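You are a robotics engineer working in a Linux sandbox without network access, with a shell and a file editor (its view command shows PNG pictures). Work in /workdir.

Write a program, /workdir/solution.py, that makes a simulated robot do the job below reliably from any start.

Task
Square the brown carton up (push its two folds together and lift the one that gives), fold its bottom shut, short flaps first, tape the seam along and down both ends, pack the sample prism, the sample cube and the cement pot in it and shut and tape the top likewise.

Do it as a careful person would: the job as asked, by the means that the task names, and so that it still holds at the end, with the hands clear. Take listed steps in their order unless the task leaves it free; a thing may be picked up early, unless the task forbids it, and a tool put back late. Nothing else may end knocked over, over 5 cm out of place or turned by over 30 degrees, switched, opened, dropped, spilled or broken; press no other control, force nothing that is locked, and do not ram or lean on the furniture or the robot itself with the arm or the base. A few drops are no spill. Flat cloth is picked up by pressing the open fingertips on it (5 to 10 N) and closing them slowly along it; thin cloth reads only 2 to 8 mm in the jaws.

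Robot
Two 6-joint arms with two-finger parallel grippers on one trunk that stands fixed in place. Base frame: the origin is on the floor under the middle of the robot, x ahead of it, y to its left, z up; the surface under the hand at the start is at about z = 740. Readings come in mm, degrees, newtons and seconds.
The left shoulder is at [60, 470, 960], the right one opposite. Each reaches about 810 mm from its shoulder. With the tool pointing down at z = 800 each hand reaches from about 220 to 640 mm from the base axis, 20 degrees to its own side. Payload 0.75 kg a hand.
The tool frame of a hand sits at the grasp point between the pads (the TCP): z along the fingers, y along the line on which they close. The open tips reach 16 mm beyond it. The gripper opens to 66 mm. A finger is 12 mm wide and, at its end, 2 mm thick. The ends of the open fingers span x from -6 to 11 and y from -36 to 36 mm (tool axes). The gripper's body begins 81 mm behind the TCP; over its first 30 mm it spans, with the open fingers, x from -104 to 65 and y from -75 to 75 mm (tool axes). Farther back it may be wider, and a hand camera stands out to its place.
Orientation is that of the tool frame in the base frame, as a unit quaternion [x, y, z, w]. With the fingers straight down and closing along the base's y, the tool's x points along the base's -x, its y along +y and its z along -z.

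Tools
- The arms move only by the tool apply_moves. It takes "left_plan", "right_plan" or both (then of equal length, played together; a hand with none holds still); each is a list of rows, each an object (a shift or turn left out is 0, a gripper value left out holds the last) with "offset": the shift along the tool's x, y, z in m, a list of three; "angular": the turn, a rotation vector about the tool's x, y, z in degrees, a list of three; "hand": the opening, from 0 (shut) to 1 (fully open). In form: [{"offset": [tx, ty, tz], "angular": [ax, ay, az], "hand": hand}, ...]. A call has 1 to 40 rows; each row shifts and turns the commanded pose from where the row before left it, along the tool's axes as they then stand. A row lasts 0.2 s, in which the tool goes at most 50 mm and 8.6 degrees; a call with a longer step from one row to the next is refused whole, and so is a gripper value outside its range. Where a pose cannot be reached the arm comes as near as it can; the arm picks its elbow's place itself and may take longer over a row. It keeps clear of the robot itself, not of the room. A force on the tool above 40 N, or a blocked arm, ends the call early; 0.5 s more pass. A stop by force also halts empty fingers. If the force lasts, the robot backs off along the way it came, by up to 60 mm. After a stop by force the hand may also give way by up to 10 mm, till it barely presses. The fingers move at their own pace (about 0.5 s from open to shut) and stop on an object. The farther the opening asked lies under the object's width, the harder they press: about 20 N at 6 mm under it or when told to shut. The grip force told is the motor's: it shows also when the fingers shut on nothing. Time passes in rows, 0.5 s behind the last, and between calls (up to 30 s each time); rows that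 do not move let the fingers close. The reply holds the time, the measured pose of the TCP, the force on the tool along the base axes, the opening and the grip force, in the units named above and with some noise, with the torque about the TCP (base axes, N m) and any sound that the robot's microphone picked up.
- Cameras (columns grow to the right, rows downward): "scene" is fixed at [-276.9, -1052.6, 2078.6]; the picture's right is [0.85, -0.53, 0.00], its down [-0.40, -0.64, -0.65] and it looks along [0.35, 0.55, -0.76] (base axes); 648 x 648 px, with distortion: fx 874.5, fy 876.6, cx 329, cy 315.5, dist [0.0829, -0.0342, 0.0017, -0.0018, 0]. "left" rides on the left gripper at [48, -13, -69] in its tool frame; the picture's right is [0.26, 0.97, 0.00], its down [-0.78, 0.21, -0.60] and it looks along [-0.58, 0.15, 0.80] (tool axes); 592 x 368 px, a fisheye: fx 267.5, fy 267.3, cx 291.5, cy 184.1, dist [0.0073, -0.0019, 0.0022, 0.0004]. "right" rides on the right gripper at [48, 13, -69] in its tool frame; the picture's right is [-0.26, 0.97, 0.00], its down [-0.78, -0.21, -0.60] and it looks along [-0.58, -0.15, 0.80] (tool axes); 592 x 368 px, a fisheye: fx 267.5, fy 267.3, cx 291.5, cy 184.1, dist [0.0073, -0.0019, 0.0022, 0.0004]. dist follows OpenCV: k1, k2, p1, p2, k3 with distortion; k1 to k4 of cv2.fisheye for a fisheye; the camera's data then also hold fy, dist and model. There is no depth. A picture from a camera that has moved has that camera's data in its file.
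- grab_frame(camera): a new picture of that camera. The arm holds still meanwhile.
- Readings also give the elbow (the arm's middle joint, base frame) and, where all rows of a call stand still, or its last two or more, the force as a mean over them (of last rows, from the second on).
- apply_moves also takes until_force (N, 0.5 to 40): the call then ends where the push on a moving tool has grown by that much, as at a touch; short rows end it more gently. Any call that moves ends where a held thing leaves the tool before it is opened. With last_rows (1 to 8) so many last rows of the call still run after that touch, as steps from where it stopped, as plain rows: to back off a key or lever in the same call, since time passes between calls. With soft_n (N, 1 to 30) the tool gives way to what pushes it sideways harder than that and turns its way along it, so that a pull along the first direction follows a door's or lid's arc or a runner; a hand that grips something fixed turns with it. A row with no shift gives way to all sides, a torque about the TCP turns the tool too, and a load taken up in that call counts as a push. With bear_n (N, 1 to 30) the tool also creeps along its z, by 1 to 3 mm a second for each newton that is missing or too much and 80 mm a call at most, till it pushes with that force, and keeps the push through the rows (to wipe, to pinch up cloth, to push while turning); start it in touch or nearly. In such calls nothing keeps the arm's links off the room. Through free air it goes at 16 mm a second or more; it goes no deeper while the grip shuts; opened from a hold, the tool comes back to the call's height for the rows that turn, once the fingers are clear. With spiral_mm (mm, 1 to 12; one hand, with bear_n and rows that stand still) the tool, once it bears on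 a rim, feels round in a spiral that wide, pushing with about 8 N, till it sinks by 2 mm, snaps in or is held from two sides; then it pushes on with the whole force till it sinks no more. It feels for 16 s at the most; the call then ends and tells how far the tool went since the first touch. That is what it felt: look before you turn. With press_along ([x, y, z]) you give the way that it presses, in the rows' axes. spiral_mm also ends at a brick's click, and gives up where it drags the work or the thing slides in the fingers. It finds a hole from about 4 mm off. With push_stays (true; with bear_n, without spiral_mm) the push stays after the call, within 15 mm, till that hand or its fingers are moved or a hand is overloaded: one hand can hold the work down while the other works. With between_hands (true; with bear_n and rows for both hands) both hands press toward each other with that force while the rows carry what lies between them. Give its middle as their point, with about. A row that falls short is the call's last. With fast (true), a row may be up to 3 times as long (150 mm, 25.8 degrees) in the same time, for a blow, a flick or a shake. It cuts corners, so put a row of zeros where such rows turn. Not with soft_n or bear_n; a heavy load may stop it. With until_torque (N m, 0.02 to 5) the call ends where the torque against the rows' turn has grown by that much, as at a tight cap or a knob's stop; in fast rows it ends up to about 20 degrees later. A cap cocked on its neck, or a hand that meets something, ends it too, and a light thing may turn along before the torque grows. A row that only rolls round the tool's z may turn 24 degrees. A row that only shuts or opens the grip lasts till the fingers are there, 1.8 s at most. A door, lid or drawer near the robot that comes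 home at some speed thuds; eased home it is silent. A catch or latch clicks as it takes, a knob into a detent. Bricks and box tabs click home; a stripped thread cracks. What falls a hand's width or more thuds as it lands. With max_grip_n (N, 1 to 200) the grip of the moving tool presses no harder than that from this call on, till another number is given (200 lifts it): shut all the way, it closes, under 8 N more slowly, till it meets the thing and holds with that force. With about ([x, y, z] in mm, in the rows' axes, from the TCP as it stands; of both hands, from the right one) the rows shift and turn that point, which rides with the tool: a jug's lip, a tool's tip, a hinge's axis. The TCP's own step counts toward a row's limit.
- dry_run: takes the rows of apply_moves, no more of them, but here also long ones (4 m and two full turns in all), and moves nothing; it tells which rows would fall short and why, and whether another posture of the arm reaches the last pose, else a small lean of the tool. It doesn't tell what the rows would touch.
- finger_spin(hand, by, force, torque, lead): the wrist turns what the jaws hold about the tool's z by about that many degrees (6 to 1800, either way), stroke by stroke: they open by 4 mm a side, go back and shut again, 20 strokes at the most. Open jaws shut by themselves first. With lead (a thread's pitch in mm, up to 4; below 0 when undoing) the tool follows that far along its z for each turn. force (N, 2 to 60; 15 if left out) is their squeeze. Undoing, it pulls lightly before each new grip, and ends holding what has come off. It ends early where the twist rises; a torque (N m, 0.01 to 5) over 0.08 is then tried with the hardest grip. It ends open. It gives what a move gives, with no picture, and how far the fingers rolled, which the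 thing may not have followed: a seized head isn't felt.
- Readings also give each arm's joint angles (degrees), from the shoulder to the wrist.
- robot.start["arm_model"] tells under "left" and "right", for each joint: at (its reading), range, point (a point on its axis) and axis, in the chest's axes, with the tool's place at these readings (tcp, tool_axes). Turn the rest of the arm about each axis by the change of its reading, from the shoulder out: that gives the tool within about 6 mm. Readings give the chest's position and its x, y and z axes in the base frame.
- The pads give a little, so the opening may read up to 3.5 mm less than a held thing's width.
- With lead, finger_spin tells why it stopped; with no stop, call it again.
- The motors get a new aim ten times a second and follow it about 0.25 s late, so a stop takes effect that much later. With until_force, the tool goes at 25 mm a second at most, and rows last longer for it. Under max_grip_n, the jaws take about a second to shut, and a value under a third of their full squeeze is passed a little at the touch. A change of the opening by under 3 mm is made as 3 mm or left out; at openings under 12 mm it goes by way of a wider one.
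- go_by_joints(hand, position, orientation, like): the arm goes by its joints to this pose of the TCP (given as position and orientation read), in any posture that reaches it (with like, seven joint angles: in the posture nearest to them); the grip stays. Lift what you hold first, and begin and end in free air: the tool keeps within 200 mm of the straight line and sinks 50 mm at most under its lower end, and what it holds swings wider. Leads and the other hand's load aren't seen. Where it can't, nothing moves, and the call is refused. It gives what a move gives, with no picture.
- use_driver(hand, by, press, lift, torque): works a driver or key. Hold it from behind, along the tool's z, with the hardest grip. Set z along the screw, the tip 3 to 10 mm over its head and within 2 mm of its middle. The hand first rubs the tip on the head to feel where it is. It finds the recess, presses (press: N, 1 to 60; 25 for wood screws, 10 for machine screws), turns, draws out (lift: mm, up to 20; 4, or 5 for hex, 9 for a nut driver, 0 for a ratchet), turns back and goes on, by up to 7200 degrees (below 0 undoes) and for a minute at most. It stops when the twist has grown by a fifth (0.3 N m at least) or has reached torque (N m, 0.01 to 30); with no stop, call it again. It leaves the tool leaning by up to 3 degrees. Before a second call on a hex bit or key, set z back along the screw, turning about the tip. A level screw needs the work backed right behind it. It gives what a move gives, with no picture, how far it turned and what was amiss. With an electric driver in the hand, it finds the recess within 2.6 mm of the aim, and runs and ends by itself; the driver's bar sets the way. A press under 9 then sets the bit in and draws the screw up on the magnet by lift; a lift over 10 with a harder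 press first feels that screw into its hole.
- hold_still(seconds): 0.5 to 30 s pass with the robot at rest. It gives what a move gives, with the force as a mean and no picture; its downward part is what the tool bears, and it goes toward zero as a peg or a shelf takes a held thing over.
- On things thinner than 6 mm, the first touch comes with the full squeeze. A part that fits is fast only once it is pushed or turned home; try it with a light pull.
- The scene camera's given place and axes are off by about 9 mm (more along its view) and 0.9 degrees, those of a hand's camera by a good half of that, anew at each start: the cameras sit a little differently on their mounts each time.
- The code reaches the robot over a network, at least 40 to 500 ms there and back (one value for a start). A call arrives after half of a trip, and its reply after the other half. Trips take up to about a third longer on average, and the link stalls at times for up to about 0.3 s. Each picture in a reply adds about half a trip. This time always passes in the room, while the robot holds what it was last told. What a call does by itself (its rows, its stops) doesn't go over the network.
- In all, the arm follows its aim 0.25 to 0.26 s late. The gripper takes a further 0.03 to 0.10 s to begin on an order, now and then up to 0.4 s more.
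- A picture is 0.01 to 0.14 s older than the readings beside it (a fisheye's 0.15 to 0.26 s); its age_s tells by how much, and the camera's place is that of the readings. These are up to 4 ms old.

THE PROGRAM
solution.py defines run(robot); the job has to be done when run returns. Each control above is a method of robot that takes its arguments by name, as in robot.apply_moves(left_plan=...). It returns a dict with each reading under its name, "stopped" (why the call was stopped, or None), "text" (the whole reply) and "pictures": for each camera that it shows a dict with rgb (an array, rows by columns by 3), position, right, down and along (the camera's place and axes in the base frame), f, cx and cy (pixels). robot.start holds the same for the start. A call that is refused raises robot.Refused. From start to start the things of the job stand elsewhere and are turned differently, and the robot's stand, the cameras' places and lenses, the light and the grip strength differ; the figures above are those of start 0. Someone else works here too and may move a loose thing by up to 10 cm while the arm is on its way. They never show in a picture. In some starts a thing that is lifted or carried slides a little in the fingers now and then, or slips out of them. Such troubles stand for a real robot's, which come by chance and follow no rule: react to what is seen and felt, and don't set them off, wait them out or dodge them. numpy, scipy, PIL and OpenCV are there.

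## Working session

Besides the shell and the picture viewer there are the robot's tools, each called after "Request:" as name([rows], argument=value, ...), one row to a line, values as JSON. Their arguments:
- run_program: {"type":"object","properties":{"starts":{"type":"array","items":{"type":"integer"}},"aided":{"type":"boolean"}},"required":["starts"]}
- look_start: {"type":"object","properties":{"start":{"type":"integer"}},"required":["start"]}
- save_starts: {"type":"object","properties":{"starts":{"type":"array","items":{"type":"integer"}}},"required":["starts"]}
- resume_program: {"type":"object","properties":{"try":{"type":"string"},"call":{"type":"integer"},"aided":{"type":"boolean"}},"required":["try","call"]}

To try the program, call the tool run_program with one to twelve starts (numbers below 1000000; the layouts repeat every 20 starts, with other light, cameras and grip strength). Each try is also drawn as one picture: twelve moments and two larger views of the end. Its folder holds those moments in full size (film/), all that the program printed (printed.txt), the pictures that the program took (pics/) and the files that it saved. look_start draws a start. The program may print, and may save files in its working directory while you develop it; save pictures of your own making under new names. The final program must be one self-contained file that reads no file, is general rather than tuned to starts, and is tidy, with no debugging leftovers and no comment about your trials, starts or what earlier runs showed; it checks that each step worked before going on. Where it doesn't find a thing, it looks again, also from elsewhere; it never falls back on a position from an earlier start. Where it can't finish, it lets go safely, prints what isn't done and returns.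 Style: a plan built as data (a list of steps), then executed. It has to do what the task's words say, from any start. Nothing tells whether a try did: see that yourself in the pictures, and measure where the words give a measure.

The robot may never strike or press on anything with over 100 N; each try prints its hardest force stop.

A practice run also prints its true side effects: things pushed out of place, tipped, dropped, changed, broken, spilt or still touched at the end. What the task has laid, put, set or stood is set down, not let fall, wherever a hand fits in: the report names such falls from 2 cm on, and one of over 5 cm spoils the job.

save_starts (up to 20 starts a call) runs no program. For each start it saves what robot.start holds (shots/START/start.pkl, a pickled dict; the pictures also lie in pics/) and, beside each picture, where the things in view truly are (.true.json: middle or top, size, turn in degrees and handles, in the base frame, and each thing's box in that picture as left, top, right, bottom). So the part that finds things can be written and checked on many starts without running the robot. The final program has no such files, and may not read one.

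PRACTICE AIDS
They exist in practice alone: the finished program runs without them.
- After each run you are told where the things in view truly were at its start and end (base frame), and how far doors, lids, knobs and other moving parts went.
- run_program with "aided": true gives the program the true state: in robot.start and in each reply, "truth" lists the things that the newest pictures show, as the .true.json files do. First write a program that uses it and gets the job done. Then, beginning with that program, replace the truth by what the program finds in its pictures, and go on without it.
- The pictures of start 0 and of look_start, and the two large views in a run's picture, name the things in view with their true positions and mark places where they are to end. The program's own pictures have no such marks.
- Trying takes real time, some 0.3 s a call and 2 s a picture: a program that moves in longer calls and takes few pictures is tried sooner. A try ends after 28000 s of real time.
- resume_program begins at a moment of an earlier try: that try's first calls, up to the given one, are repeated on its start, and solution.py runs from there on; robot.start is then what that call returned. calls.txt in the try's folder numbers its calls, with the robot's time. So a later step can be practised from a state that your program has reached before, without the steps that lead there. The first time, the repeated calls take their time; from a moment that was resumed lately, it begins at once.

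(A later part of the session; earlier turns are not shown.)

```bash
cd /workdir && cat src/z_plan.py && cat dev/seat_eval.py && cat dev/lib.py
```

```text
# ---------------------------------------------------------------------------------------- plan

# After trouble in a step the robot regroups and goes on from `back` steps earlier; a step that finds its work done passes.
Step = namedtuple("Step", "name action arguments back", defaults=((), 0))
PLAN = [
    Step("calibrate", calibrate),
    Step("survey", survey),
    Step("make room", make_room),
    Step("open", open_carton),
    Step("square", square_up, back=1),
    Step("stand", stand_bottom_up, back=2),
    Step("shut bottom", shut_bottom),
    Step("take gun", take_gun, back=1),
    Step("tape bottom", tape_seam, back=2),
    Step("gun back", put_gun_back),
    Step("check bottom", check_tape, back=4),
    Step("turn upright", turn_upright),
    Step("pack prism", pack, (PRISM,)),
    Step("pack cube", pack, (CUBE,)),
    Step("pack pot", pack, (POT,)),
    Step("shut top", shut_top),
    Step("take gun again", take_gun, back=1),
    Step("tape top", tape_seam, back=2),
    Step("gun back again", put_gun_back),
    Step("check top", check_tape, back=4),
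    Step("hands clear", Job.go_home),
]
TRIES = 4


def withdraw(job, side):
    """Draws a hand back from whatever it is at, and up."""
    arm = job.arms[side]
    with suppress(Trouble):
        job.move(speed=5, **{side: arm.goal})
    if side not in job.holds and arm.width > 5:
        job.grip(side, 1)
    for _ in range(3):
        back, up = -45 * arm.goal[:3, 2], 60 * Z
        ways = ((up, up / 2 + back), (up,), (back,)) if back[2] > 20 else ((back, up), (back,), (up,))
        for steps in ways if job.clearance(side, arm.aim) < 20 else ():
            with suppress(Trouble):
                job.shift(side, *steps, speed=12)
                break


def let_go(job):
    """Sets down what the hands still hold and takes them out of the way, but for one that holds the seam."""
    job.call("hold_still", seconds=2)
    for side in [side for side in job.holds if job.arms[side].width < 10]:
        job.forget_hold(side)
    log('  let go', job.pressing, job.carton and apply(inv(job.carton.frame), job.left.tip))  #dev
    if job.pressing and abs(apply(inv(job.carton.frame), job.left.tip)[2] - TOP) > 9:
        job.pressing = False
        job.relax("left")
    free = SIDES[job.pressing:]
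    for side in free:
        withdraw(job, side)
    if "left" in job.holds:
        good, hold = job.holds["left"]
        put_down(job, free_spot(job, good, job.left.goal @ hold, [(2, working_room(job))]))
    if "right" in job.holds:
        lay_gun_down(job)
    job.go_home(*free)


def regroup(job):
    """Frees the hands after trouble, and finds again what may have moved."""
    let_go(job)
    if job.gun_home is None:
        return
    if not job.pressing:
        find_carton(job)
        lost = [good for good in GOODS if good.name not in job.places and good.name not in job.packed]
        if lost:
            job.find_goods(lost)


def run(robot):
    job, troubles, number, upset = Job(robot), Counter(), 0, False
    while number < len(PLAN) and max(troubles.values(), default=0) < TRIES:
        step = PLAN[number]
        if skip_step(job, number, step): number += 1; continue  #dev
        try:
            if upset:
                regroup(job)
                upset = False
            step.action(job, *step.arguments)
            number += 1
        except Trouble as trouble:
            log('TROUBLE', trouble)  #dev
            print(f"{step.name}: {trouble}")
            troubles[step.name] += 1
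            number, upset = number - step.back * (not upset), True
    if number < len(PLAN):
        job.pressing = False
        with suppress(Trouble):
            let_go(job)
        print("not done:", "; ".join(step.name for step in PLAN[number:]))
exec(open('/workdir/dev/lib.py').read()); VERBOSE[0]=False
import sys, time
def episodes(d):
    D = pickle.load(open(d + '/dev.pkl', 'rb'))
    files = sorted(glob.glob(d + '/pics/*.png'), key=lambda f: int(os.path.basename(f).split('_')[0])); files = files[len(files) - len(D['views']):]
    vs=[]
    for e,f in zip(D['views'],files):
        v = View.__new__(View); vars(v).update(e); v.tints = {}; v.file=f; vs.append(v)
    states=[(s[0],s[1],pickle.loads(s[2])) for s in D['states']]
    for k,(name,n,st) in enumerate(states[:-1]):
        if not name.startswith('tape'): continue
        end=states[k+1][1]; c=Carton(*st['job']['carton']); t=st['truth']['brown carton']
        off=c.solid.frames[0 if c.stance!='upright' else 2,:3,3]-t['centre']; off[2]=0
        pairs=[(a,b) for a,b in zip(vs,vs[1:]) if a.camera=='right' and b.camera=='scene' and n-2<=a.n<=end and b.n==a.n+1 and 'blue tape gun' in b.truth and b.truth['blue tape gun']['centre'][2]>830]
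        if len(pairs)>1: yield f'{os.path.basename(d)[1:3]}:{d.split("start")[1]:2} {name[5:8]}',c,off,pairs
def pix(v): v.rgb = cv2.imread(v.file)[:, :, ::-1].copy(); v.tints={}; return v
class Stub:
    def __init__(s): s.holds={}; s.right=s; s.width=22
    def tool(s): return s.pair[0].tools['right']
    def look(s,camera,cargo=True): return pix(s.pair[camera=='scene'])
def truth_gun(job,found=None): job.found=found
def evaluate(pats,stride=1,detail=False):
    for d in sorted(sum([glob.glob('/workdir/runs/'+p) for p in pats],[])):
        if not os.path.exists(d+'/dev.pkl'): continue
        for name,c,off,pairs in episodes(d):
            job=Stub(); rows=[]; job.seat=SEAT; hold_gun(job,SEAT)
            for i,p in enumerate(pairs):
                if i>1 and i%stride: continue
                job.pair=p; tool=job.tool(); t=p[1].truth['blue tape gun']
                if t['time']!=p[1].n and t['time']!=p[0].n: continue
                try: (measure_gun if i<2 else follow_gun)(job)
                except Trouble: pass
                e=c.frame[:3,:3].T@(apply(tool@gun_hold(job.seat),ROLLER)-apply(tool@true_hold(None,tool,t),ROLLER)-off)
                rows.append((*e,job.found.share,job.found.count))
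                if detail: print(i,np.round(e),np.round(job.seat,1),job.found.count,round(job.found.share,2),hold_text(true_hold(None,tool,t))[:75])
                for v in p: v.rgb=None; v.tints={}
            r=np.array(rows); q=r[1:-1] if len(r)>3 else r[1:]
            print(name,len(r),'med',np.round(np.median(q[:,:3],0)),'max',np.round(np.abs(q[:,:3]).max(0)),'share',np.round(np.percentile(r[:,3],[0,50]),2),'n',int(r[:,4].min()))
"""exec this: the program's names, plus loaders for the views of a try"""
import glob, os, json, pickle
exec(''.join(open(f).read() for f in sorted(glob.glob('/workdir/src/[a-z]_*.py'))) + open('/workdir/dev/patch.py').read())
def log(*a): print(*[round(float(x), 2) if isinstance(x, (float, np.floating)) else x for x in a]) if VERBOSE[0] else None
VERBOSE = [True]
def folder(t, s=None): return glob.glob(f'/workdir/runs/{int(t):03d}_start{"*" if s is None else s}')[0]
class NoRobot:
    class Refused(Exception): pass
    start = pickle.load(open('/workdir/shots/0/start.pkl', 'rb'))
def load(d, step='end'):
    D = pickle.load(open(d + '/dev.pkl', 'rb')); job = Job(NoRobot)
    restore(job, pickle.loads([s for s in D['states'] if s[0].startswith(step)][-1][2]))
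    files = sorted(glob.glob(d + '/pics/*.png'), key=lambda f: int(os.path.basename(f).split('_')[0]))
    files = files[len(files) - len(D['views']):]; views = []
    for e, f in zip(D['views'], files):
        assert e['camera'] in os.path.basename(f), (e['camera'], f)
        v = View.__new__(View); vars(v).update(e); v.tints = {}; v.rgb = cv2.imread(f)[:, :, ::-1].copy(); views.append(v)
    return job, views
def draw(v, solid=None, matches=None, balls=False):
    im = v.rgb[:, :, ::-1].copy()
    if solid is not None:
        for p in outline_in(v, solid, 5).uv: cv2.circle(im, tuple(np.round(p * 4).astype(int)), 3, (0, 255, 0), -1, cv2.LINE_AA, 2)
    if matches is not None:
        for p in matches.uv: cv2.circle(im, tuple(np.round(p).astype(int)), 1, (0, 0, 255), -1)
    if balls:
        g = grid(range(6, im.shape[1], 8), range(6, im.shape[0], 8)); s = v.sees(v.T[:3, 3] + v.rays(g) * 1500)
        for p in g[~s]: cv2.circle(im, tuple(p.astype(int)), 1, (255, 0, 255), -1)
    cv2.putText(im, f'{v.n} {v.camera[0]}', (4, 16), 0, .5, (0, 255, 255), 1)
    return im
def montage(ims, cols=3, scale=1.0, name='s'):
    ims = [cv2.resize(i, None, fx=scale * min(1, 368 / i.shape[0] if i.shape[0] == 648 else 1), fy=scale * min(1, 368 / i.shape[0] if i.shape[0] == 648 else 1), interpolation=cv2.INTER_AREA) for i in ims]
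    h, w = max(i.shape[0] for i in ims), max(i.shape[1] for i in ims); out = np.zeros((h * -(-len(ims) // cols), w * min(cols, len(ims)), 3), np.uint8)
    for k, i in enumerate(ims): out[k // cols * h:k // cols * h + i.shape[0], k % cols * w:k % cols * w + i.shape[1]] = i if i.ndim == 3 else i[..., None]
    cv2.imwrite(f'/workdir/tmp/{name}.png', out)
```

```bash
cd /workdir && cat src/c_vision.py && sed -n 130,277p src/d_things.py
```

```text
# -------------------------------------------------------------------------------------- vision

class View:
    """A picture with its camera; each tint is an image that is high on things of that colour."""

    def __init__(self, picture):
        R = np.column_stack([picture["right"], picture["down"], picture["along"]]).astype(float)
        self.T = pose(picture["position"], Rotation.from_matrix(R).as_matrix())
        self.focal = vec(picture["f"], picture.get("fy", picture["f"]))
        self.centre = vec(picture["cx"], picture["cy"])
        self.dist = np.asarray(picture.get("dist", np.zeros(5)), float)
        self.fisheye = picture.get("model") == "fisheye"
        self.hiding = np.zeros((0, 4))
        self.rgb = np.asarray(picture["rgb"])
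        self.size = vec(self.rgb.shape[1], self.rgb.shape[0])
        self.gains = np.ones(3)
        self.tints = {}

    def table_gains(self):
        """The colour gains that make the table, which fills most of a wide picture, neutral."""
        points = grid(range(220, 760, 12), range(-680, 300, 12), (TABLE,))
        column, row = self.project(points[self.sees(points)]).astype(int).T
        colours = self.rgb[row, column] + 1.0
        colours = colours[colours.sum(1) > 0.6 * np.percentile(colours.sum(1), 75)]
        shares = colours / colours.mean(1, keepdims=True)
        warmth = shares[:, 0] - shares[:, 2]
        return 1 / np.median(shares[warmth < np.percentile(warmth, 15) + 0.2], 0) if len(shares) > 50 else np.ones(3)

    def tint(self, name):
        if name not in self.tints:
            red, green, blue = cv2.split(cv2.GaussianBlur((self.rgb * self.gains).astype(np.float32), (0, 0), 0.6))
            total = red + green + blue + 20
            self.tints[name] = {"brown": lambda: (red - blue) / total,
                                "orange": lambda: np.maximum((red - blue) / total - 0.15, 0),
                                "blue": lambda: np.maximum((blue - red) / total, 0),
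                                "red": lambda: np.maximum((red - green) / total - 0.05, 0),
                                "grey": lambda: 0.5 * np.log(total),
                                "light": lambda: total / np.percentile(total, 75)}[name]()
        return self.tints[name]

    def sample(self, name, uv):
        return ndimage.map_coordinates(self.tint(name), [uv[..., 1], uv[..., 0]], order=1, mode="nearest")

    def lens(self, P):
        """Pixels of points in the camera's frame."""
        k = self.dist
        if self.fisheye:
            r = np.maximum(norm(P[..., :2]), 1e-9)
            t = np.minimum(np.arctan2(r, P[..., 2]), 1.6)
            t2 = t * t
            scale = t * (1 + t2 * (k[0] + t2 * (k[1] + t2 * (k[2] + t2 * k[3])))) / r
            return P[..., :2] * scale[..., None] * self.focal + self.centre
        x, y = np.moveaxis(P[..., :2] / np.maximum(P[..., 2:], 1e-6), -1, 0)
        r2 = np.minimum(x * x + y * y, 1.2)
        scale = 1 + r2 * (k[0] + r2 * (k[1] + r2 * k[4]))
        return np.stack([x * scale + 2 * k[2] * x * y + k[3] * (r2 + 2 * x * x),
                         y * scale + k[2] * (r2 + 2 * y * y) + 2 * k[3] * x * y], -1) * self.focal + self.centre

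    def project(self, points):
        return self.lens(apply(inv(self.T), points))

    def rays(self, uv):
        flat, k = (uv - self.centre) / self.focal, self.dist
        if self.fisheye:
            t = r = np.maximum(norm(flat), 1e-9)
            for _ in range(5):
                t2 = t * t
                t = r / (1 + t2 * (k[0] + t2 * (k[1] + t2 * (k[2] + t2 * k[3]))))
            P = np.column_stack([flat * (np.sin(t) / r)[:, None], np.cos(t)])
        else:
            P = np.column_stack([flat, np.ones(len(flat))])
            for _ in range(6):
                P[:, :2] -= (self.lens(P) - uv) / self.focal
        return unit(P) @ self.T[:3, :3].T

    def framed(self, uv, border=4):
        return ((uv > border) & (uv < self.size - 1 - border)).all(-1)

    def sees(self, points):
        """Which points lie in the picture and are not hidden by the robot."""
        offset, balls = points - self.T[:3, 3], self.hiding[:, :3] - self.T[:3, 3]
        depth = unit(offset) @ balls.T
        hidden = ((balls ** 2).sum(1) - depth ** 2 < self.hiding[:, 3] ** 2) & (depth > 0) & (depth < norm(offset)[..., None] + 5)
        hidden, eye = hidden.any(-1), self.T[:3, 3]
        for z in (PLATFORM_TOP, PLATFORM_TOP - 55):
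            crossing = eye + offset * ((z - eye[2]) / np.minimum(offset[..., 2:], -1e-6))
            hidden |= (points[..., 2] < z) & (crossing[..., 0] < PLATFORM_FRONT) & (np.abs(crossing[..., 1]) < 640)
        return self.framed(self.project(points)) & ~hidden


class Solid:
    """A thing's shape as tinted boxes."""

    def __init__(self, frames, halves, tints):
        self.frames, self.halves, self.tints = np.array(frames), np.array(halves, float), np.array(tints)

    def __add__(self, other):
        return Solid([*self.frames, *other.frames], [*self.halves, *other.halves], [*self.tints, *other.tints])

    def at(self, T):
        return Solid(T @ self.frames, self.halves, self.tints)

    def bounds(self, T):
        """The box round this solid when it is at T."""
        reach = (np.abs(self.frames[:, :3, :3]) @ self.halves[..., None])[..., 0]
        low, high = (self.frames[:, :3, 3] - reach).min(0), (self.frames[:, :3, 3] + reach).max(0)
        return T @ pose((low + high) / 2), (high - low) / 2

    def points(self, box, local):
        return np.einsum("nij,nj->ni", self.frames[box, :3, :3], local * self.halves[box]) + self.frames[box, :3, 3]

    def edge_points(self, step):
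        """Points along the boxes' edges: each one's box, its place there (from -1 to 1) and its edge's axis."""
        found = []
        for box, half in enumerate(self.halves):
            for axis in range(3):
                count = int(2 * half[axis] / step + 0.4)
                along = (np.arange(count) + 0.5) / max(count, 1) * 2 - 1
                for corner in itertools.product((-1, 1), repeat=2):
                    local = np.insert(np.tile(vec(*corner), (count, 1)), axis, along, axis=1)
                    found.append(np.column_stack([[box] * count, local, [axis] * count]))
        found = np.vstack(found)
        return found[:, 0].astype(int), found[:, 1:4], found[:, 4].astype(int)

    def cast(self, origin, rays):
        """Distance to, and number of, the first box that each ray meets."""
        R = self.frames[:, :3, :3]
        start = np.einsum("bij,bi->bj", R, origin - self.frames[:, :3, 3])[:, None]
        way = rays @ R + 1e-12
        a, b = (-self.halves[:, None] - start) / way, (self.halves[:, None] - start) / way
        enter, leave = np.minimum(a, b).max(2), np.maximum(a, b).min(2)
        enter = np.where((enter <= leave) & (enter > 0), enter, np.inf)
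        return enter.min(0), enter.argmin(0)


def block(centre, half, tint, yaw=0):
    return Solid([level(*centre, yaw)], [half], [tint])


def drum(centre, radius, half_height, tint, strips=12):
    half = (radius * cosd(90 / strips) * 1.004, radius * sind(90 / strips) * 1.004, half_height)
    return Solid([level(*centre, 180 * i / strips) for i in range(strips)], [half] * strips, [tint] * strips)


Outline = namedtuple("Outline", "box local uv normal")


def pick(outline, which):
    return Outline(*(field[which] for field in outline))


def outline_in(view, solid, step=8):
    """The edge points at which a tint ends in the picture (of grey things, all in sight), with their normals."""
    box, local, axis = solid.edge_points(step)
    points = solid.points(box, local)
    uv = view.project(points)
    tangent = unit(view.project(points + solid.frames[box, :3, axis]) - uv)
    line = Outline(box, local, uv, np.column_stack([-tangent[:, 1], tangent[:, 0]]))
    depth, origin = norm(points - view.T[:3, 3]), view.T[:3, 3]
    keep = view.sees(points) & (solid.cast(origin, unit(points - origin))[0] > depth - 1) & (solid.tints[box] != "")
    line = pick(line, keep)

    def own(pixels):
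        distance, hit = solid.cast(origin, view.rays(line.uv + pixels * line.normal))
        return np.isfinite(distance) & (solid.tints[hit] == solid.tints[line.box])

    ahead, behind = ~own(0.2) & ~own(4) & own(-2), ~own(-0.2) & ~own(-4) & own(2)
    line.normal[behind] *= -1
    return pick(line, (ahead ^ behind) | (solid.tints[line.box] == "grey"))


def steps_across(view, solid, line, uv, width):
    """How much each outline point's tint falls across pixels uv (..., points, 2); 0 by the dark robot."""
    fall = np.zeros(uv.shape[:-1])
    for tint in set(solid.tints[line.box]):
        own = solid.tints[line.box] == tint
        inner, outer = (uv[..., own, :] + s * width * line.normal[own] for s in (-1, 1))
        step = view.sample(tint, inner) - view.sample(tint, outer)
        if tint == "grey":
            step = 2 * np.abs(step)
        lit = view.sample("light", uv[..., own, :] + (width + 2) * line.normal[own]) > 0.36
        fall[..., own] = step * (lit | (tint in ("orange", "blue", "red")))
    return fall * view.framed(uv)


def match_edges(view, solid, reach, step=8):
    """The outline points that have an edge within reach, moved onto it; and how many were sought."""
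    line = outline_in(view, solid, step)
    offsets = span(reach + 0.5, 0.5)
    fall = steps_across(view, solid, line, line.uv + offsets[:, None, None] * line.normal, 1.5)
    best = np.argmax(fall * (1 - 0.3 * np.abs(offsets) / reach)[:, None], 0)
    inner = np.clip(best, 1, len(offsets) - 2)
    a, b, c = (fall[inner + k, np.arange(len(best))] for k in (-1, 0, 1))
    offset = offsets[inner] + 0.5 * np.clip((a - c) / (2 * (a - 2 * b + c) - 1e-9), -1, 1)
    found = (b > 0.05) & (a > 0) & (c > 0) & (best == inner)
    sought = view.sample("light", line.uv + 3.5 * line.normal) > 0.36
    return pick(line._replace(uv=line.uv + offset[:, None] * line.normal), found), int((found | sought).sum())


def sweep(views, solid, moves, spacing=0):
    """Of many rigid moves of a solid, `spacing` apart, the number of the one that lays its outline best on the pictures."""
    score = np.zeros(len(moves))
    for view in views:
        width = max(3.5, 0.8 * spacing * view.focal[0] / norm(solid.frames[:, :3, 3].mean(0) - view.T[:3, 3]))
        line = outline_in(view, solid)
        line = pick(line, slice(None, None, 1 + len(line.box) // 90))
        uv = view.project(apply(moves, solid.points(line.box, line.local)))
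        score += np.clip(steps_across(view, solid, line, uv, width), -0.05, 0.13).sum(1)
    return np.argmax(score)


Fit = namedtuple("Fit", "x share count matches")


def fit(views, shape, sigma, reaches=(9, 6, 4, 3), step=8, slack=0):
    """The parameters x that lay shape(x) on the pictures' edges, and the share of its outline that then fits.

    In close pictures, `slack` millimetres count as one pixel."""
    x, sigma = np.zeros(len(sigma)), np.asarray(sigma, float)
    centres = shape(x).frames[:, :3, 3]
    scales = [np.clip(slack * view.focal[0] / np.percentile(norm(centres - view.T[:3, 3]), 25), 1, 3) for view in views]

    def misses(x):
        solid = shape(x)
        return np.concatenate([((view.project(solid.points(m.box, m.local)) - m.uv) * m.normal).sum(1) / scale
                               for view, m, scale in zip(views, matches, scales)])

    for reach in reaches:
        matches, sought = zip(*(match_edges(view, shape(x), round(reach * scale), step) for view, scale in zip(views, scales)))
        x = robust_fit(misses, x, sigma, max(1.0, reach / 3))
    count = int((np.abs(misses(x)) < 1.6).sum())
    return Fit(x, count / max(sum(sought), 1), count, matches)


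def merit(found, least):
    """By how many outline points a fit is better than one of the least share that counts."""
    return found.count * (1 - least / max(found.share, 0.01))


class TopView:
    """Pictures laid flat on a level plane: rows run along x, columns along y."""

    def __init__(self, x_range, y_range, cell):
        self.cell, self.xs, self.ys = cell, np.arange(*x_range, cell), np.arange(*y_range, cell)

    def lay(self, view, name, z):
        """A tint on the plane at height z, and where the view really shows that plane."""
        points = np.stack(np.meshgrid(self.xs, self.ys, [z], indexing="ij"), -1)[:, :, 0]
        uv = view.project(points)
        coarse = view.sees(points[::3, ::3]).repeat(3, 0).repeat(3, 1)[:len(self.xs), :len(self.ys)]
        return view.sample(name, uv), coarse & view.framed(uv) & (view.sample("light", uv) > 0.25)

    def votes(self, views, name, z, threshold):
        """From -1 to 1: how surely the plane at z has a tint above a threshold."""
        total, weight = 0, 0
        for view in views:
            tint, shown = self.lay(view, name, z)
            total, weight = total + shown * np.clip((tint - threshold) / 0.04, -1, 1), weight + shown
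        return (total / (weight + 0.5)).astype(np.float32)

    def median(self, views, name, z):
        """A tint on the plane at z, less each view's own median, as most views show it; 0 where none does."""
        layers = [np.ma.array(tint, mask=~shown) for tint, shown in (self.lay(view, name, z) for view in views)]
        return np.ma.median(np.ma.array([layer - np.ma.median(layer) for layer in layers]), 0).filled(0).astype(np.float32)

    def kernel(self, yaw, size, weigh):
        """weigh(u, v) on cells round the middle, in axes turned by yaw."""
        x, y = np.meshgrid(span(size, self.cell), span(size, self.cell), indexing="ij")
        return weigh(x * cosd(yaw) + y * sind(yaw), y * cosd(yaw) - x * sind(yaw)).astype(np.float32)

    def respond(self, image, yaw, size, weigh):
        return cv2.filter2D(image, -1, self.kernel(yaw, size, weigh), borderType=cv2.BORDER_CONSTANT)

    def peaks(self, yaws, score_at, count=1):
        """Score, x, y and yaw of the highest separate points of the maps score_at(yaw)."""
        scores = np.array([score_at(yaw) for yaw in yaws])
        top, found = scores.max(0), []
        for _ in range(count):
            i, j = np.unravel_index(np.argmax(top), top.shape)
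            found.append((float(top[i, j]), self.xs[i], self.ys[j], yaws[np.argmax(scores[:, i, j])]))
            top[np.hypot(self.xs[:, None] - self.xs[i], self.ys - self.ys[j]) < 30] = -np.inf
        return found


def rectangle(u, v, half_u, half_v):
    return (np.abs(u) <= half_u) & (np.abs(v) <= half_v)


def contrast(inside, around):
    """A kernel that gives 1 where all inside votes yes and all around votes no."""
    around = around & ~inside
    return 0.5 * inside / inside.sum() - 0.5 * around / around.sum()


        moves = table_moves(guess, reach, reach / 7, 10, 2.5)
        guess = moves[sweep(views, solid.at(guess), moves, reach / 7)] @ guess
    reaches, step, slack = ((5, 3, 2), 4, 1) if close else ((7, 4, 3), 6, 0)
    found = fit(views, lambda x: solid.at(nudged(guess, x)), (8, 8, 8), reaches, step, slack)
    return nudged(guess, found.x), found


def good_candidates(views, good, plane):
    """Poses at which the pictures show something like a good's top."""
    top = TABLE + 2 * good.half[2]
    if good is POT:
        red = plane.votes(views, "red", top, 0.08)
        found = plane.peaks([0], lambda yaw: plane.respond(
            red, yaw, 45, lambda u, v: contrast(np.hypot(u, v) < 25, np.hypot(u, v) < 42)), 2)
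    else:
        grey = np.clip(plane.median(views, "grey", top), -0.1, 0.16)
        a, b = good.half[:2]

        def edge(normal, half, other):
            def weigh(u, v):
                depth, along = half - (u, v, -u, -v)[normal], (v, u)[normal % 2]
                strip = (np.abs(along) < other - 2) & (np.abs(depth) < 9)
                return contrast(strip & (depth > 2), strip & (depth < -2))
            return weigh

        def score_at(yaw):
            sides = [plane.respond(grey, yaw, a + 20, edge(k, *((a, b), (b, a))[k % 2])) for k in range(4)]
            return np.minimum(np.array(sides), 0.03).sum(0) + np.min(sides, 0)

        found = plane.peaks(range(0, 180 if a > b else 90, 5), score_at, 4)
    return [level(x, y, TABLE, yaw) for _, x, y, yaw in found]


def find_good(views, good, plane, others=()):
    """A good's pose on the table, or None; `others` are (good, pose) of those known to lie elsewhere."""
    best, place = 0.5, None
    for guess in good_candidates(views, good, plane):
        T, found = fit_on_table(views, good.solid, guess)
        log('   candidate', good.name, T[:2, 3], yaw_of(T), found.count, found.share)  #dev
        apart = all(box_distance(P, other.half, T[:3, 3]) > good.half[1] - 6 for other, P in others)
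        if apart and found.count >= 14 and found.share > best:
            best, place = found.share, T
    return place


def find_gun(views):
    """The pose of the tape gun on the table, found by its blue handle; or None."""
    plane = TopView((100, 800), (-950, 100), 4)
    blue = plane.votes(views, "blue", TABLE + 36, 0.12)
    handles = plane.peaks(range(0, 180, 4), lambda yaw: plane.respond(
        blue, yaw, 80, lambda u, v: contrast(rectangle(u, v, 54, 10), rectangle(u, v, 54, 40))), 2)
    for _, x, y, yaw in handles:
        guesses = [level(x, y, TABLE, yaw + turn) @ pose(apply(rest, HANDLE) * (-1, -1, 0)) @ rest for rest in GUN_RESTS for turn in (0, 180)]
        fits = [fit_on_table(views, GUN, guess, 28) for guess in guesses]
        place, found = max(fits, key=lambda pair: merit(pair[1], 0.45))
        log('   gun', _, place[:3, 3], yaw_of(place), place[2, 1:3], found.count, found.share, [int(merit(f, 0.45)) for T, f in fits])  #dev
        if merit(found, 0.45) > 30:
            return place
    return None


def find_table_edges(views):
    """The least x and the greatest y of the table top, where its colour ends."""
    plane = TopView((180, 640), (-120, 560), 4)
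    warmth, light = (plane.median(views, name, TABLE) for name in ("brown", "grey"))
    across = np.median(warmth[plane.xs > 300], 0)
    fall = across[:-4] - across[4:]
    left = plane.ys[2:-2][np.argmax(fall * (plane.ys[2:-2] > 150))] if fall.max() > 0.012 else plane.ys[-1]
    strip = (plane.ys > 0) & (plane.ys < left - 20)
    change = np.median((np.abs(warmth[3:] - warmth[:-3]) * 3 + np.abs(light[3:] - light[:-3]))[:, strip], 1)
    edges = plane.xs[1:-2][(change > 0.06) & (plane.xs[1:-2] < 330)]
    log('   table', fall.max(), change.max())  #dev
    return (edges.max() if len(edges) else plane.xs[0]), left


class Calibration:
    """Finds the errors of arms and cameras, and the flat carton's pose, from sights of its outline."""

    def __init__(self, rig, sheet):
        self.rig, self.guess, self.sheet, self.sights = rig, sheet, sheet, []
        self.x = np.zeros(45)
        self.sigma = np.r_[ERROR_SPREAD, ERROR_SPREAD, 9, 9, 14, 1, 1, 1, 40, 40, 6]

    def add(self, view):
        """Takes a picture in, if the carton's outline is found in it."""
        solid = Carton(self.sheet).solid
        eye = pose(view.T[:3, 3], view.T[:3, :3])
        reach = 9 if view.fisheye else 2.5
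        turns = grid(span(reach, reach / 10), span(reach, reach / 10), span(6, 3))
        moves = eye @ pose(NONE, from_rotvec(turns)) @ inv(eye)
        solid = solid.at(moves[sweep([view], solid, moves)])
        found = fit([view], lambda x: solid.at(eye @ small(x) @ inv(eye)), (15, 15, 15, 4, 4, 4), (14, 10, 6, 4, 3))
        if found.share < 0.7 or found.count < 40:
            return False
        m = found.matches[0]
        self.sights.append((view, apply(inv(self.sheet), Carton(self.sheet).solid.points(m.box, m.local)), m))
        for scale in (20, 4, 1):
            self.x = robust_fit(self.misses, self.x, self.sigma, scale, 2)
        self.install(self.x)
        return True

    def install(self, x):
        for arm, errors in zip(self.rig.arms.values(), (x[:18], x[18:36])):
            if not np.array_equal(errors, arm.errors):
                arm.set_errors(errors)
        self.rig.scene_shift, self.sheet = small(x[36:42]), nudged(self.guess, x[42:])

    def update(self, view):
        """Gives a picture its camera's pose by the errors as now known."""
        arm = self.rig.arms.get(view.camera)
        view.T = arm.tool(view.q) @ arm.mount if arm else view.given @ self.rig.scene_shift
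        return view

    def misses(self, x):
        self.install(x)
        return np.concatenate([((self.update(view).project(apply(self.sheet, points)) - m.uv) * m.normal).sum(1)
                               for view, points, m in self.sights])

    def agreement(self):
        """For each picture, the share of its edge points that are in accord with the rest."""
        close = np.abs(self.misses(self.x)) < 2
        ends = np.cumsum([len(points) for _, points, _ in self.sights])
        return np.array([part.mean() for part in np.split(close, ends[:-1])])

    def weed(self):
        """Leaves out the pictures that disagree with the rest; gives for each picture whether it was kept."""
        kept = self.agreement() > 0.75
        self.sights = list(itertools.compress(self.sights, kept))
        self.x = robust_fit(self.misses, self.x, self.sigma, 1, 4) if kept.any() else self.x
        self.install(self.x)
        return kept

    def postures(self, side):
        """Joint angles from which a hand sees the carton, each as unlike the earlier ones as can be."""
        middle = apply(self.sheet, (HALF_WIDE + 50 * SIGN[side], 0, 0))
        places = middle + grid(span(210, 70), span(280, 70), (200, 270, 340))
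        places = places[(norm(places - middle) < 400) & (norm(places - middle) > 240)]
        q, _ = self.rig.viewpoints(side, middle, places, room=45)
        q = q[(np.abs(q[:, 3]) < 115) & (np.abs(q[:, 5]) < 150)]
        weights = vec(2, 2, 1.5, 1, 1, 0.6)
        novelty = norm((q - HOME) * weights)
        chosen = q[np.argmin(novelty)]
        while True:
            yield chosen
            novelty = np.minimum(novelty, norm((q - chosen) * weights))
            chosen = q[np.argmax(novelty)]
```

```bash
cd /workdir && cat dev/patch.py && cat dev/r dev/l dev/s dev/h
```

```text
# ---- development only
import pickle, traceback, time as _time
np.set_printoptions(precision=2, suppress=True, linewidth=220)
DEV = dict(n=0, truth={}, states=[], views=[], calls=[], out=None, clock=0)
def log(*a):
    if DEV['out'] is None: DEV['out'] = open('log.txt', 'w')
    print(f"[{DEV['n']}]", *[round(float(x), 2) if isinstance(x, (float, np.floating)) else x for x in a], file=DEV['out']); DEV['out'].flush()
def take_truth(reply):
    for t in reply.get('truth') or []: DEV['truth'][t['name'].replace('brown carton ', '')] = dict(t, time=DEV['n'])
def record(rig, control, r):
    DEV['n'] += 1; take_truth(r); DEV['clock'] = r.get('clock', DEV['clock'])
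    extra = {k: str(v)[:130] for k, v in r.items() if k not in ('text', 'truth', 'pictures', 'clock', 'taken', 'arm_model', 'stops so far') and not k.startswith(('left_', 'right_', 'chest', 'stopped in')) and 'allow a turn' not in k and v is not None}
    if extra: log('  !', extra)
    DEV['last'] = {k: v for k, v in r.items() if k not in ('pictures', 'truth')} if 'left_width' in r else DEV.get('last')
def keep_view(rig, view):
    view.n = DEV['n']
    DEV['views'].append({k: v for k, v in vars(view).items() if k not in ('rgb', 'tints')} | dict(truth=dict(DEV['truth']), step=DEV.get('step'), tools={s: a.tool() for s, a in rig.arms.items()}))
def true(name):
    t = DEV['truth'].get(name)
    return t and dict(t, age=DEV['n'] - t['time'])
def brief(name):
    t = true(name)
    return t and ' '.join(f'{k[:4]} {t[k]}' for k in ('centre', 'yaw', 'tilt', 'now') if k in t) + (f" OLD{t['age']}" if t['age'] else '')
def flaps(end):
    return [(lambda t: t and (str(int(t['now'])) + '?' * bool(t['age'])))(true(f'{w} {end} flap')) for w in ('front', 'right', 'back', 'left')]
def truth_place(name, place, found=None):
    log('  seen', name, place[:2, 3], yaw_of(place), found and (found.count, round(found.share, 2)), '| true', brief(name))
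def truth_hold(job, good):
    T = job.left.tool() @ job.holds['left'][1]; log('  held', good.name, apply(T, good.half[2] * Z), 'width', job.left.width, '| true', brief(good.name))
def truth_carton(c, found=None, reach=None, hands=''):
    near = c.solid.frames[0 if c.stance != 'upright' else 2, :3, 3]; w = true('right wall')
    log('  carton', c.stance, c.base[:2, 3], yaw_of(c.base), 'shear', c.shear, np.round(c.upper).astype(int), found and (reach, ''.join(h[0] for h in hands), found.count, round(found.share, 2)), 'front wall', np.round(near), '| true', brief('brown carton'), w and w['now'], *flaps('top' if c.stance == 'upright' else 'bottom'))
def state_of(job):
    keep = {k: v for k, v in vars(job).items() if k not in ('robot', 'arms', 'left', 'right')}
    return dict(job=dict(keep, carton=job.carton and tuple(job.carton), turning=job.turning and tuple(job.turning), holds={s: (getattr(g, 'name', g), H) for s, (g, H) in job.holds.items()}), arms={s: dict(vars(a)) for s, a in job.arms.items()}, n=DEV['n'], truth=DEV['truth'])
def restore(job, st):
    vars(job).update(st['job']); job.carton = job.carton and Carton(*job.carton); job.turning = job.turning and Carton(*job.turning); job.holds = {s: ({x.name: x for x in GOODS}.get(g, g), H) for s, (g, H) in job.holds.items()}; DEV['n'] = st['n']; DEV['truth'] = st['truth']
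    if np.shape(job.seat) == (4, 4): job.seat = SEAT
    for s, a in job.arms.items(): vars(a).update(st['arms'][s])
def mark(job, name):
    DEV['states'].append((name, DEV['n'], pickle.dumps(state_of(job))))
def skip_step(job, number, step):
    DEV['job'] = job
    if 'RESUME' in globals() and not DEV.get('resumed'):
        if step.name != RESUME[0]: return True
        DEV['resumed'] = True; restore(job, pickle.loads(RESUME[2]))
    if DEV.get('stopped'): return True
    DEV['step'] = step.name; mark(job, step.name); log('=====', step.name, 'clock', int(DEV['clock']), 'cpu', int(_time.process_time()))
    if step.name == globals().get('UNTIL'): DEV['stopped'] = True; return True
_run = run
def run(robot):
    take_truth(robot.start)
    try: _run(robot)
    except Exception:
        log(traceback.format_exc()); print(traceback.format_exc()[-400:])
    if 'job' in DEV: mark(DEV['job'], 'end')
    log('end clock', int(DEV['clock']), 'cpu', int(_time.process_time()))
    pickle.dump({k: DEV[k] for k in ('states', 'views')}, open('dev.pkl', 'wb'))
def true_hold(job, T=None, g=None):
    """gun in the right tool, from the truth"""
    g = g or true('blue tape gun'); T = job.right.tool() if T is None else T; c = apply(inv(T), g['centre']); h = apply(inv(T), g['handles'][0])
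    d = c - h; gx = unit(d - Y * (d @ Y)); R = np.column_stack([gx, Y, np.cross(gx, Y)]) @ rot(Z, np.degrees(np.arcsin(d @ Y / 94.5) - np.arcsin(17 / 94.5)))
    return pose(c - R @ vec(0, 0, 29), R)
def hold_text(H):
    return f"pivot {atand(H[0, 0], H[2, 0]):.1f} inplane {np.degrees(np.arcsin(H[1, 0])):.1f} twist {np.degrees(np.arcsin(H[1, 2])):.1f} grip {apply(inv(H), PINCH_POINT)} roller {apply(H, ROLLER)}"
def truth_gun(job, found=None):
    log('  hold', hold_text(job.holds['right'][1]), found and (found.count, round(found.share, 2)), 'w', job.right.width, *(['| true', hold_text(true_hold(job)), true('blue tape gun')['age']] if true('blue tape gun') else []))
def truth_roller(job, w):
    G = job.right.tool() @ job.holds['right'][1]; p = apply(inv(job.carton.frame) @ G, ROLLER); H = job.holds['right'][1]
    t = true('blue tape gun'); c = true('inside top'); C = level(*c['centre'][:2], job.carton.frame[2, 3], (c['yaw'] + 180) % 180 - 180) if c else job.carton.frame
    q = t and apply(inv(C) @ job.right.tool() @ true_hold(job), ROLLER)
    log('  roll', w, f'sw {job.seat[0]:.1f}/{atand(true_hold(job)[0, 0], true_hold(job)[2, 0]):.1f} rk {job.seat[1]:.1f}' if t else '', 'at', np.round(p), 'pitch', round(atand(G[2, 0], -G[:3, 0] @ job.carton.along)), 'true', t and np.round(q), job.heard, brief('brown carton'), *flaps('top' if job.carton.stance == 'upright' else 'bottom')[::2])
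#!/bin/bash
# roller table of the last (or given) run folder
d=${1:-$(ls -d /workdir/runs/* | tail -1)}
grep "  roll \|  hold \|TROUBLE" $d/log.txt | python3 -c "
import sys,re
sh=''
for l in sys.stdin:
    if '  hold ' in l: sh=re.search(r'\((\d+, [\d.]+)\) w',l)[1]; continue
    l=re.sub(r'\s+',' ',l.split(' cent ')[0]).replace('. ',' ').replace('.]',']').replace('[ ','[').replace(\"'rip'\",'r').replace(', ',',')
    print(l.split(' ',2)[2],sh)
"
#!/bin/bash
# l TRY START [from-pattern] : compact log
/workdir/dev/lg $1 $2 | sed -n "/${3:-.}/,\$p" | grep -v "candidate\|'heard': 'rip\|raised?" | grep -v '^ *File\|^    \|^$' | sed "s/cent \[/[/; s/tilt 90//; s/'rip', //g; s/ e \[[^]]*\]//g; s/grip \[[^]]*\] roller \[[^]]*\]//g; s/\.0\b//g; s/  */ /g" | cut -c1-${W:-200}
#!/bin/bash
# dev/s TRY : per start, the last step, troubles and sounds
for d in $(ls -dv /workdir/runs/$(printf %03d $1)_start*); do
  echo "$(basename $d): $(grep '=====' $d/log.txt | tail -1 | cut -c1-60) | $(tail -1 $d/log.txt)"
  grep -E "TROUBLE|Trouble:|Error|stopped'|thud" $d/log.txt | cut -c1-${W:-170} | head -${N:-8} | sed 's/^/     /'
done
#!/bin/bash
# hold table: dev/h FOLDER
grep "  hold \|TROUBLE\|gun width\|=====.*\(gun\|tape\)" $1/log.txt | sed 's/  */ /g; s/\[ /[/g; s/ \]/]/g; s/pivot/p/g; s/inplane/r/g; s/twist/t/g; s/hold //; s/roller \[[^]]*\]//g; s/\(\.[0-9]\)[0-9]/\1/g' | cut -c1-130
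```

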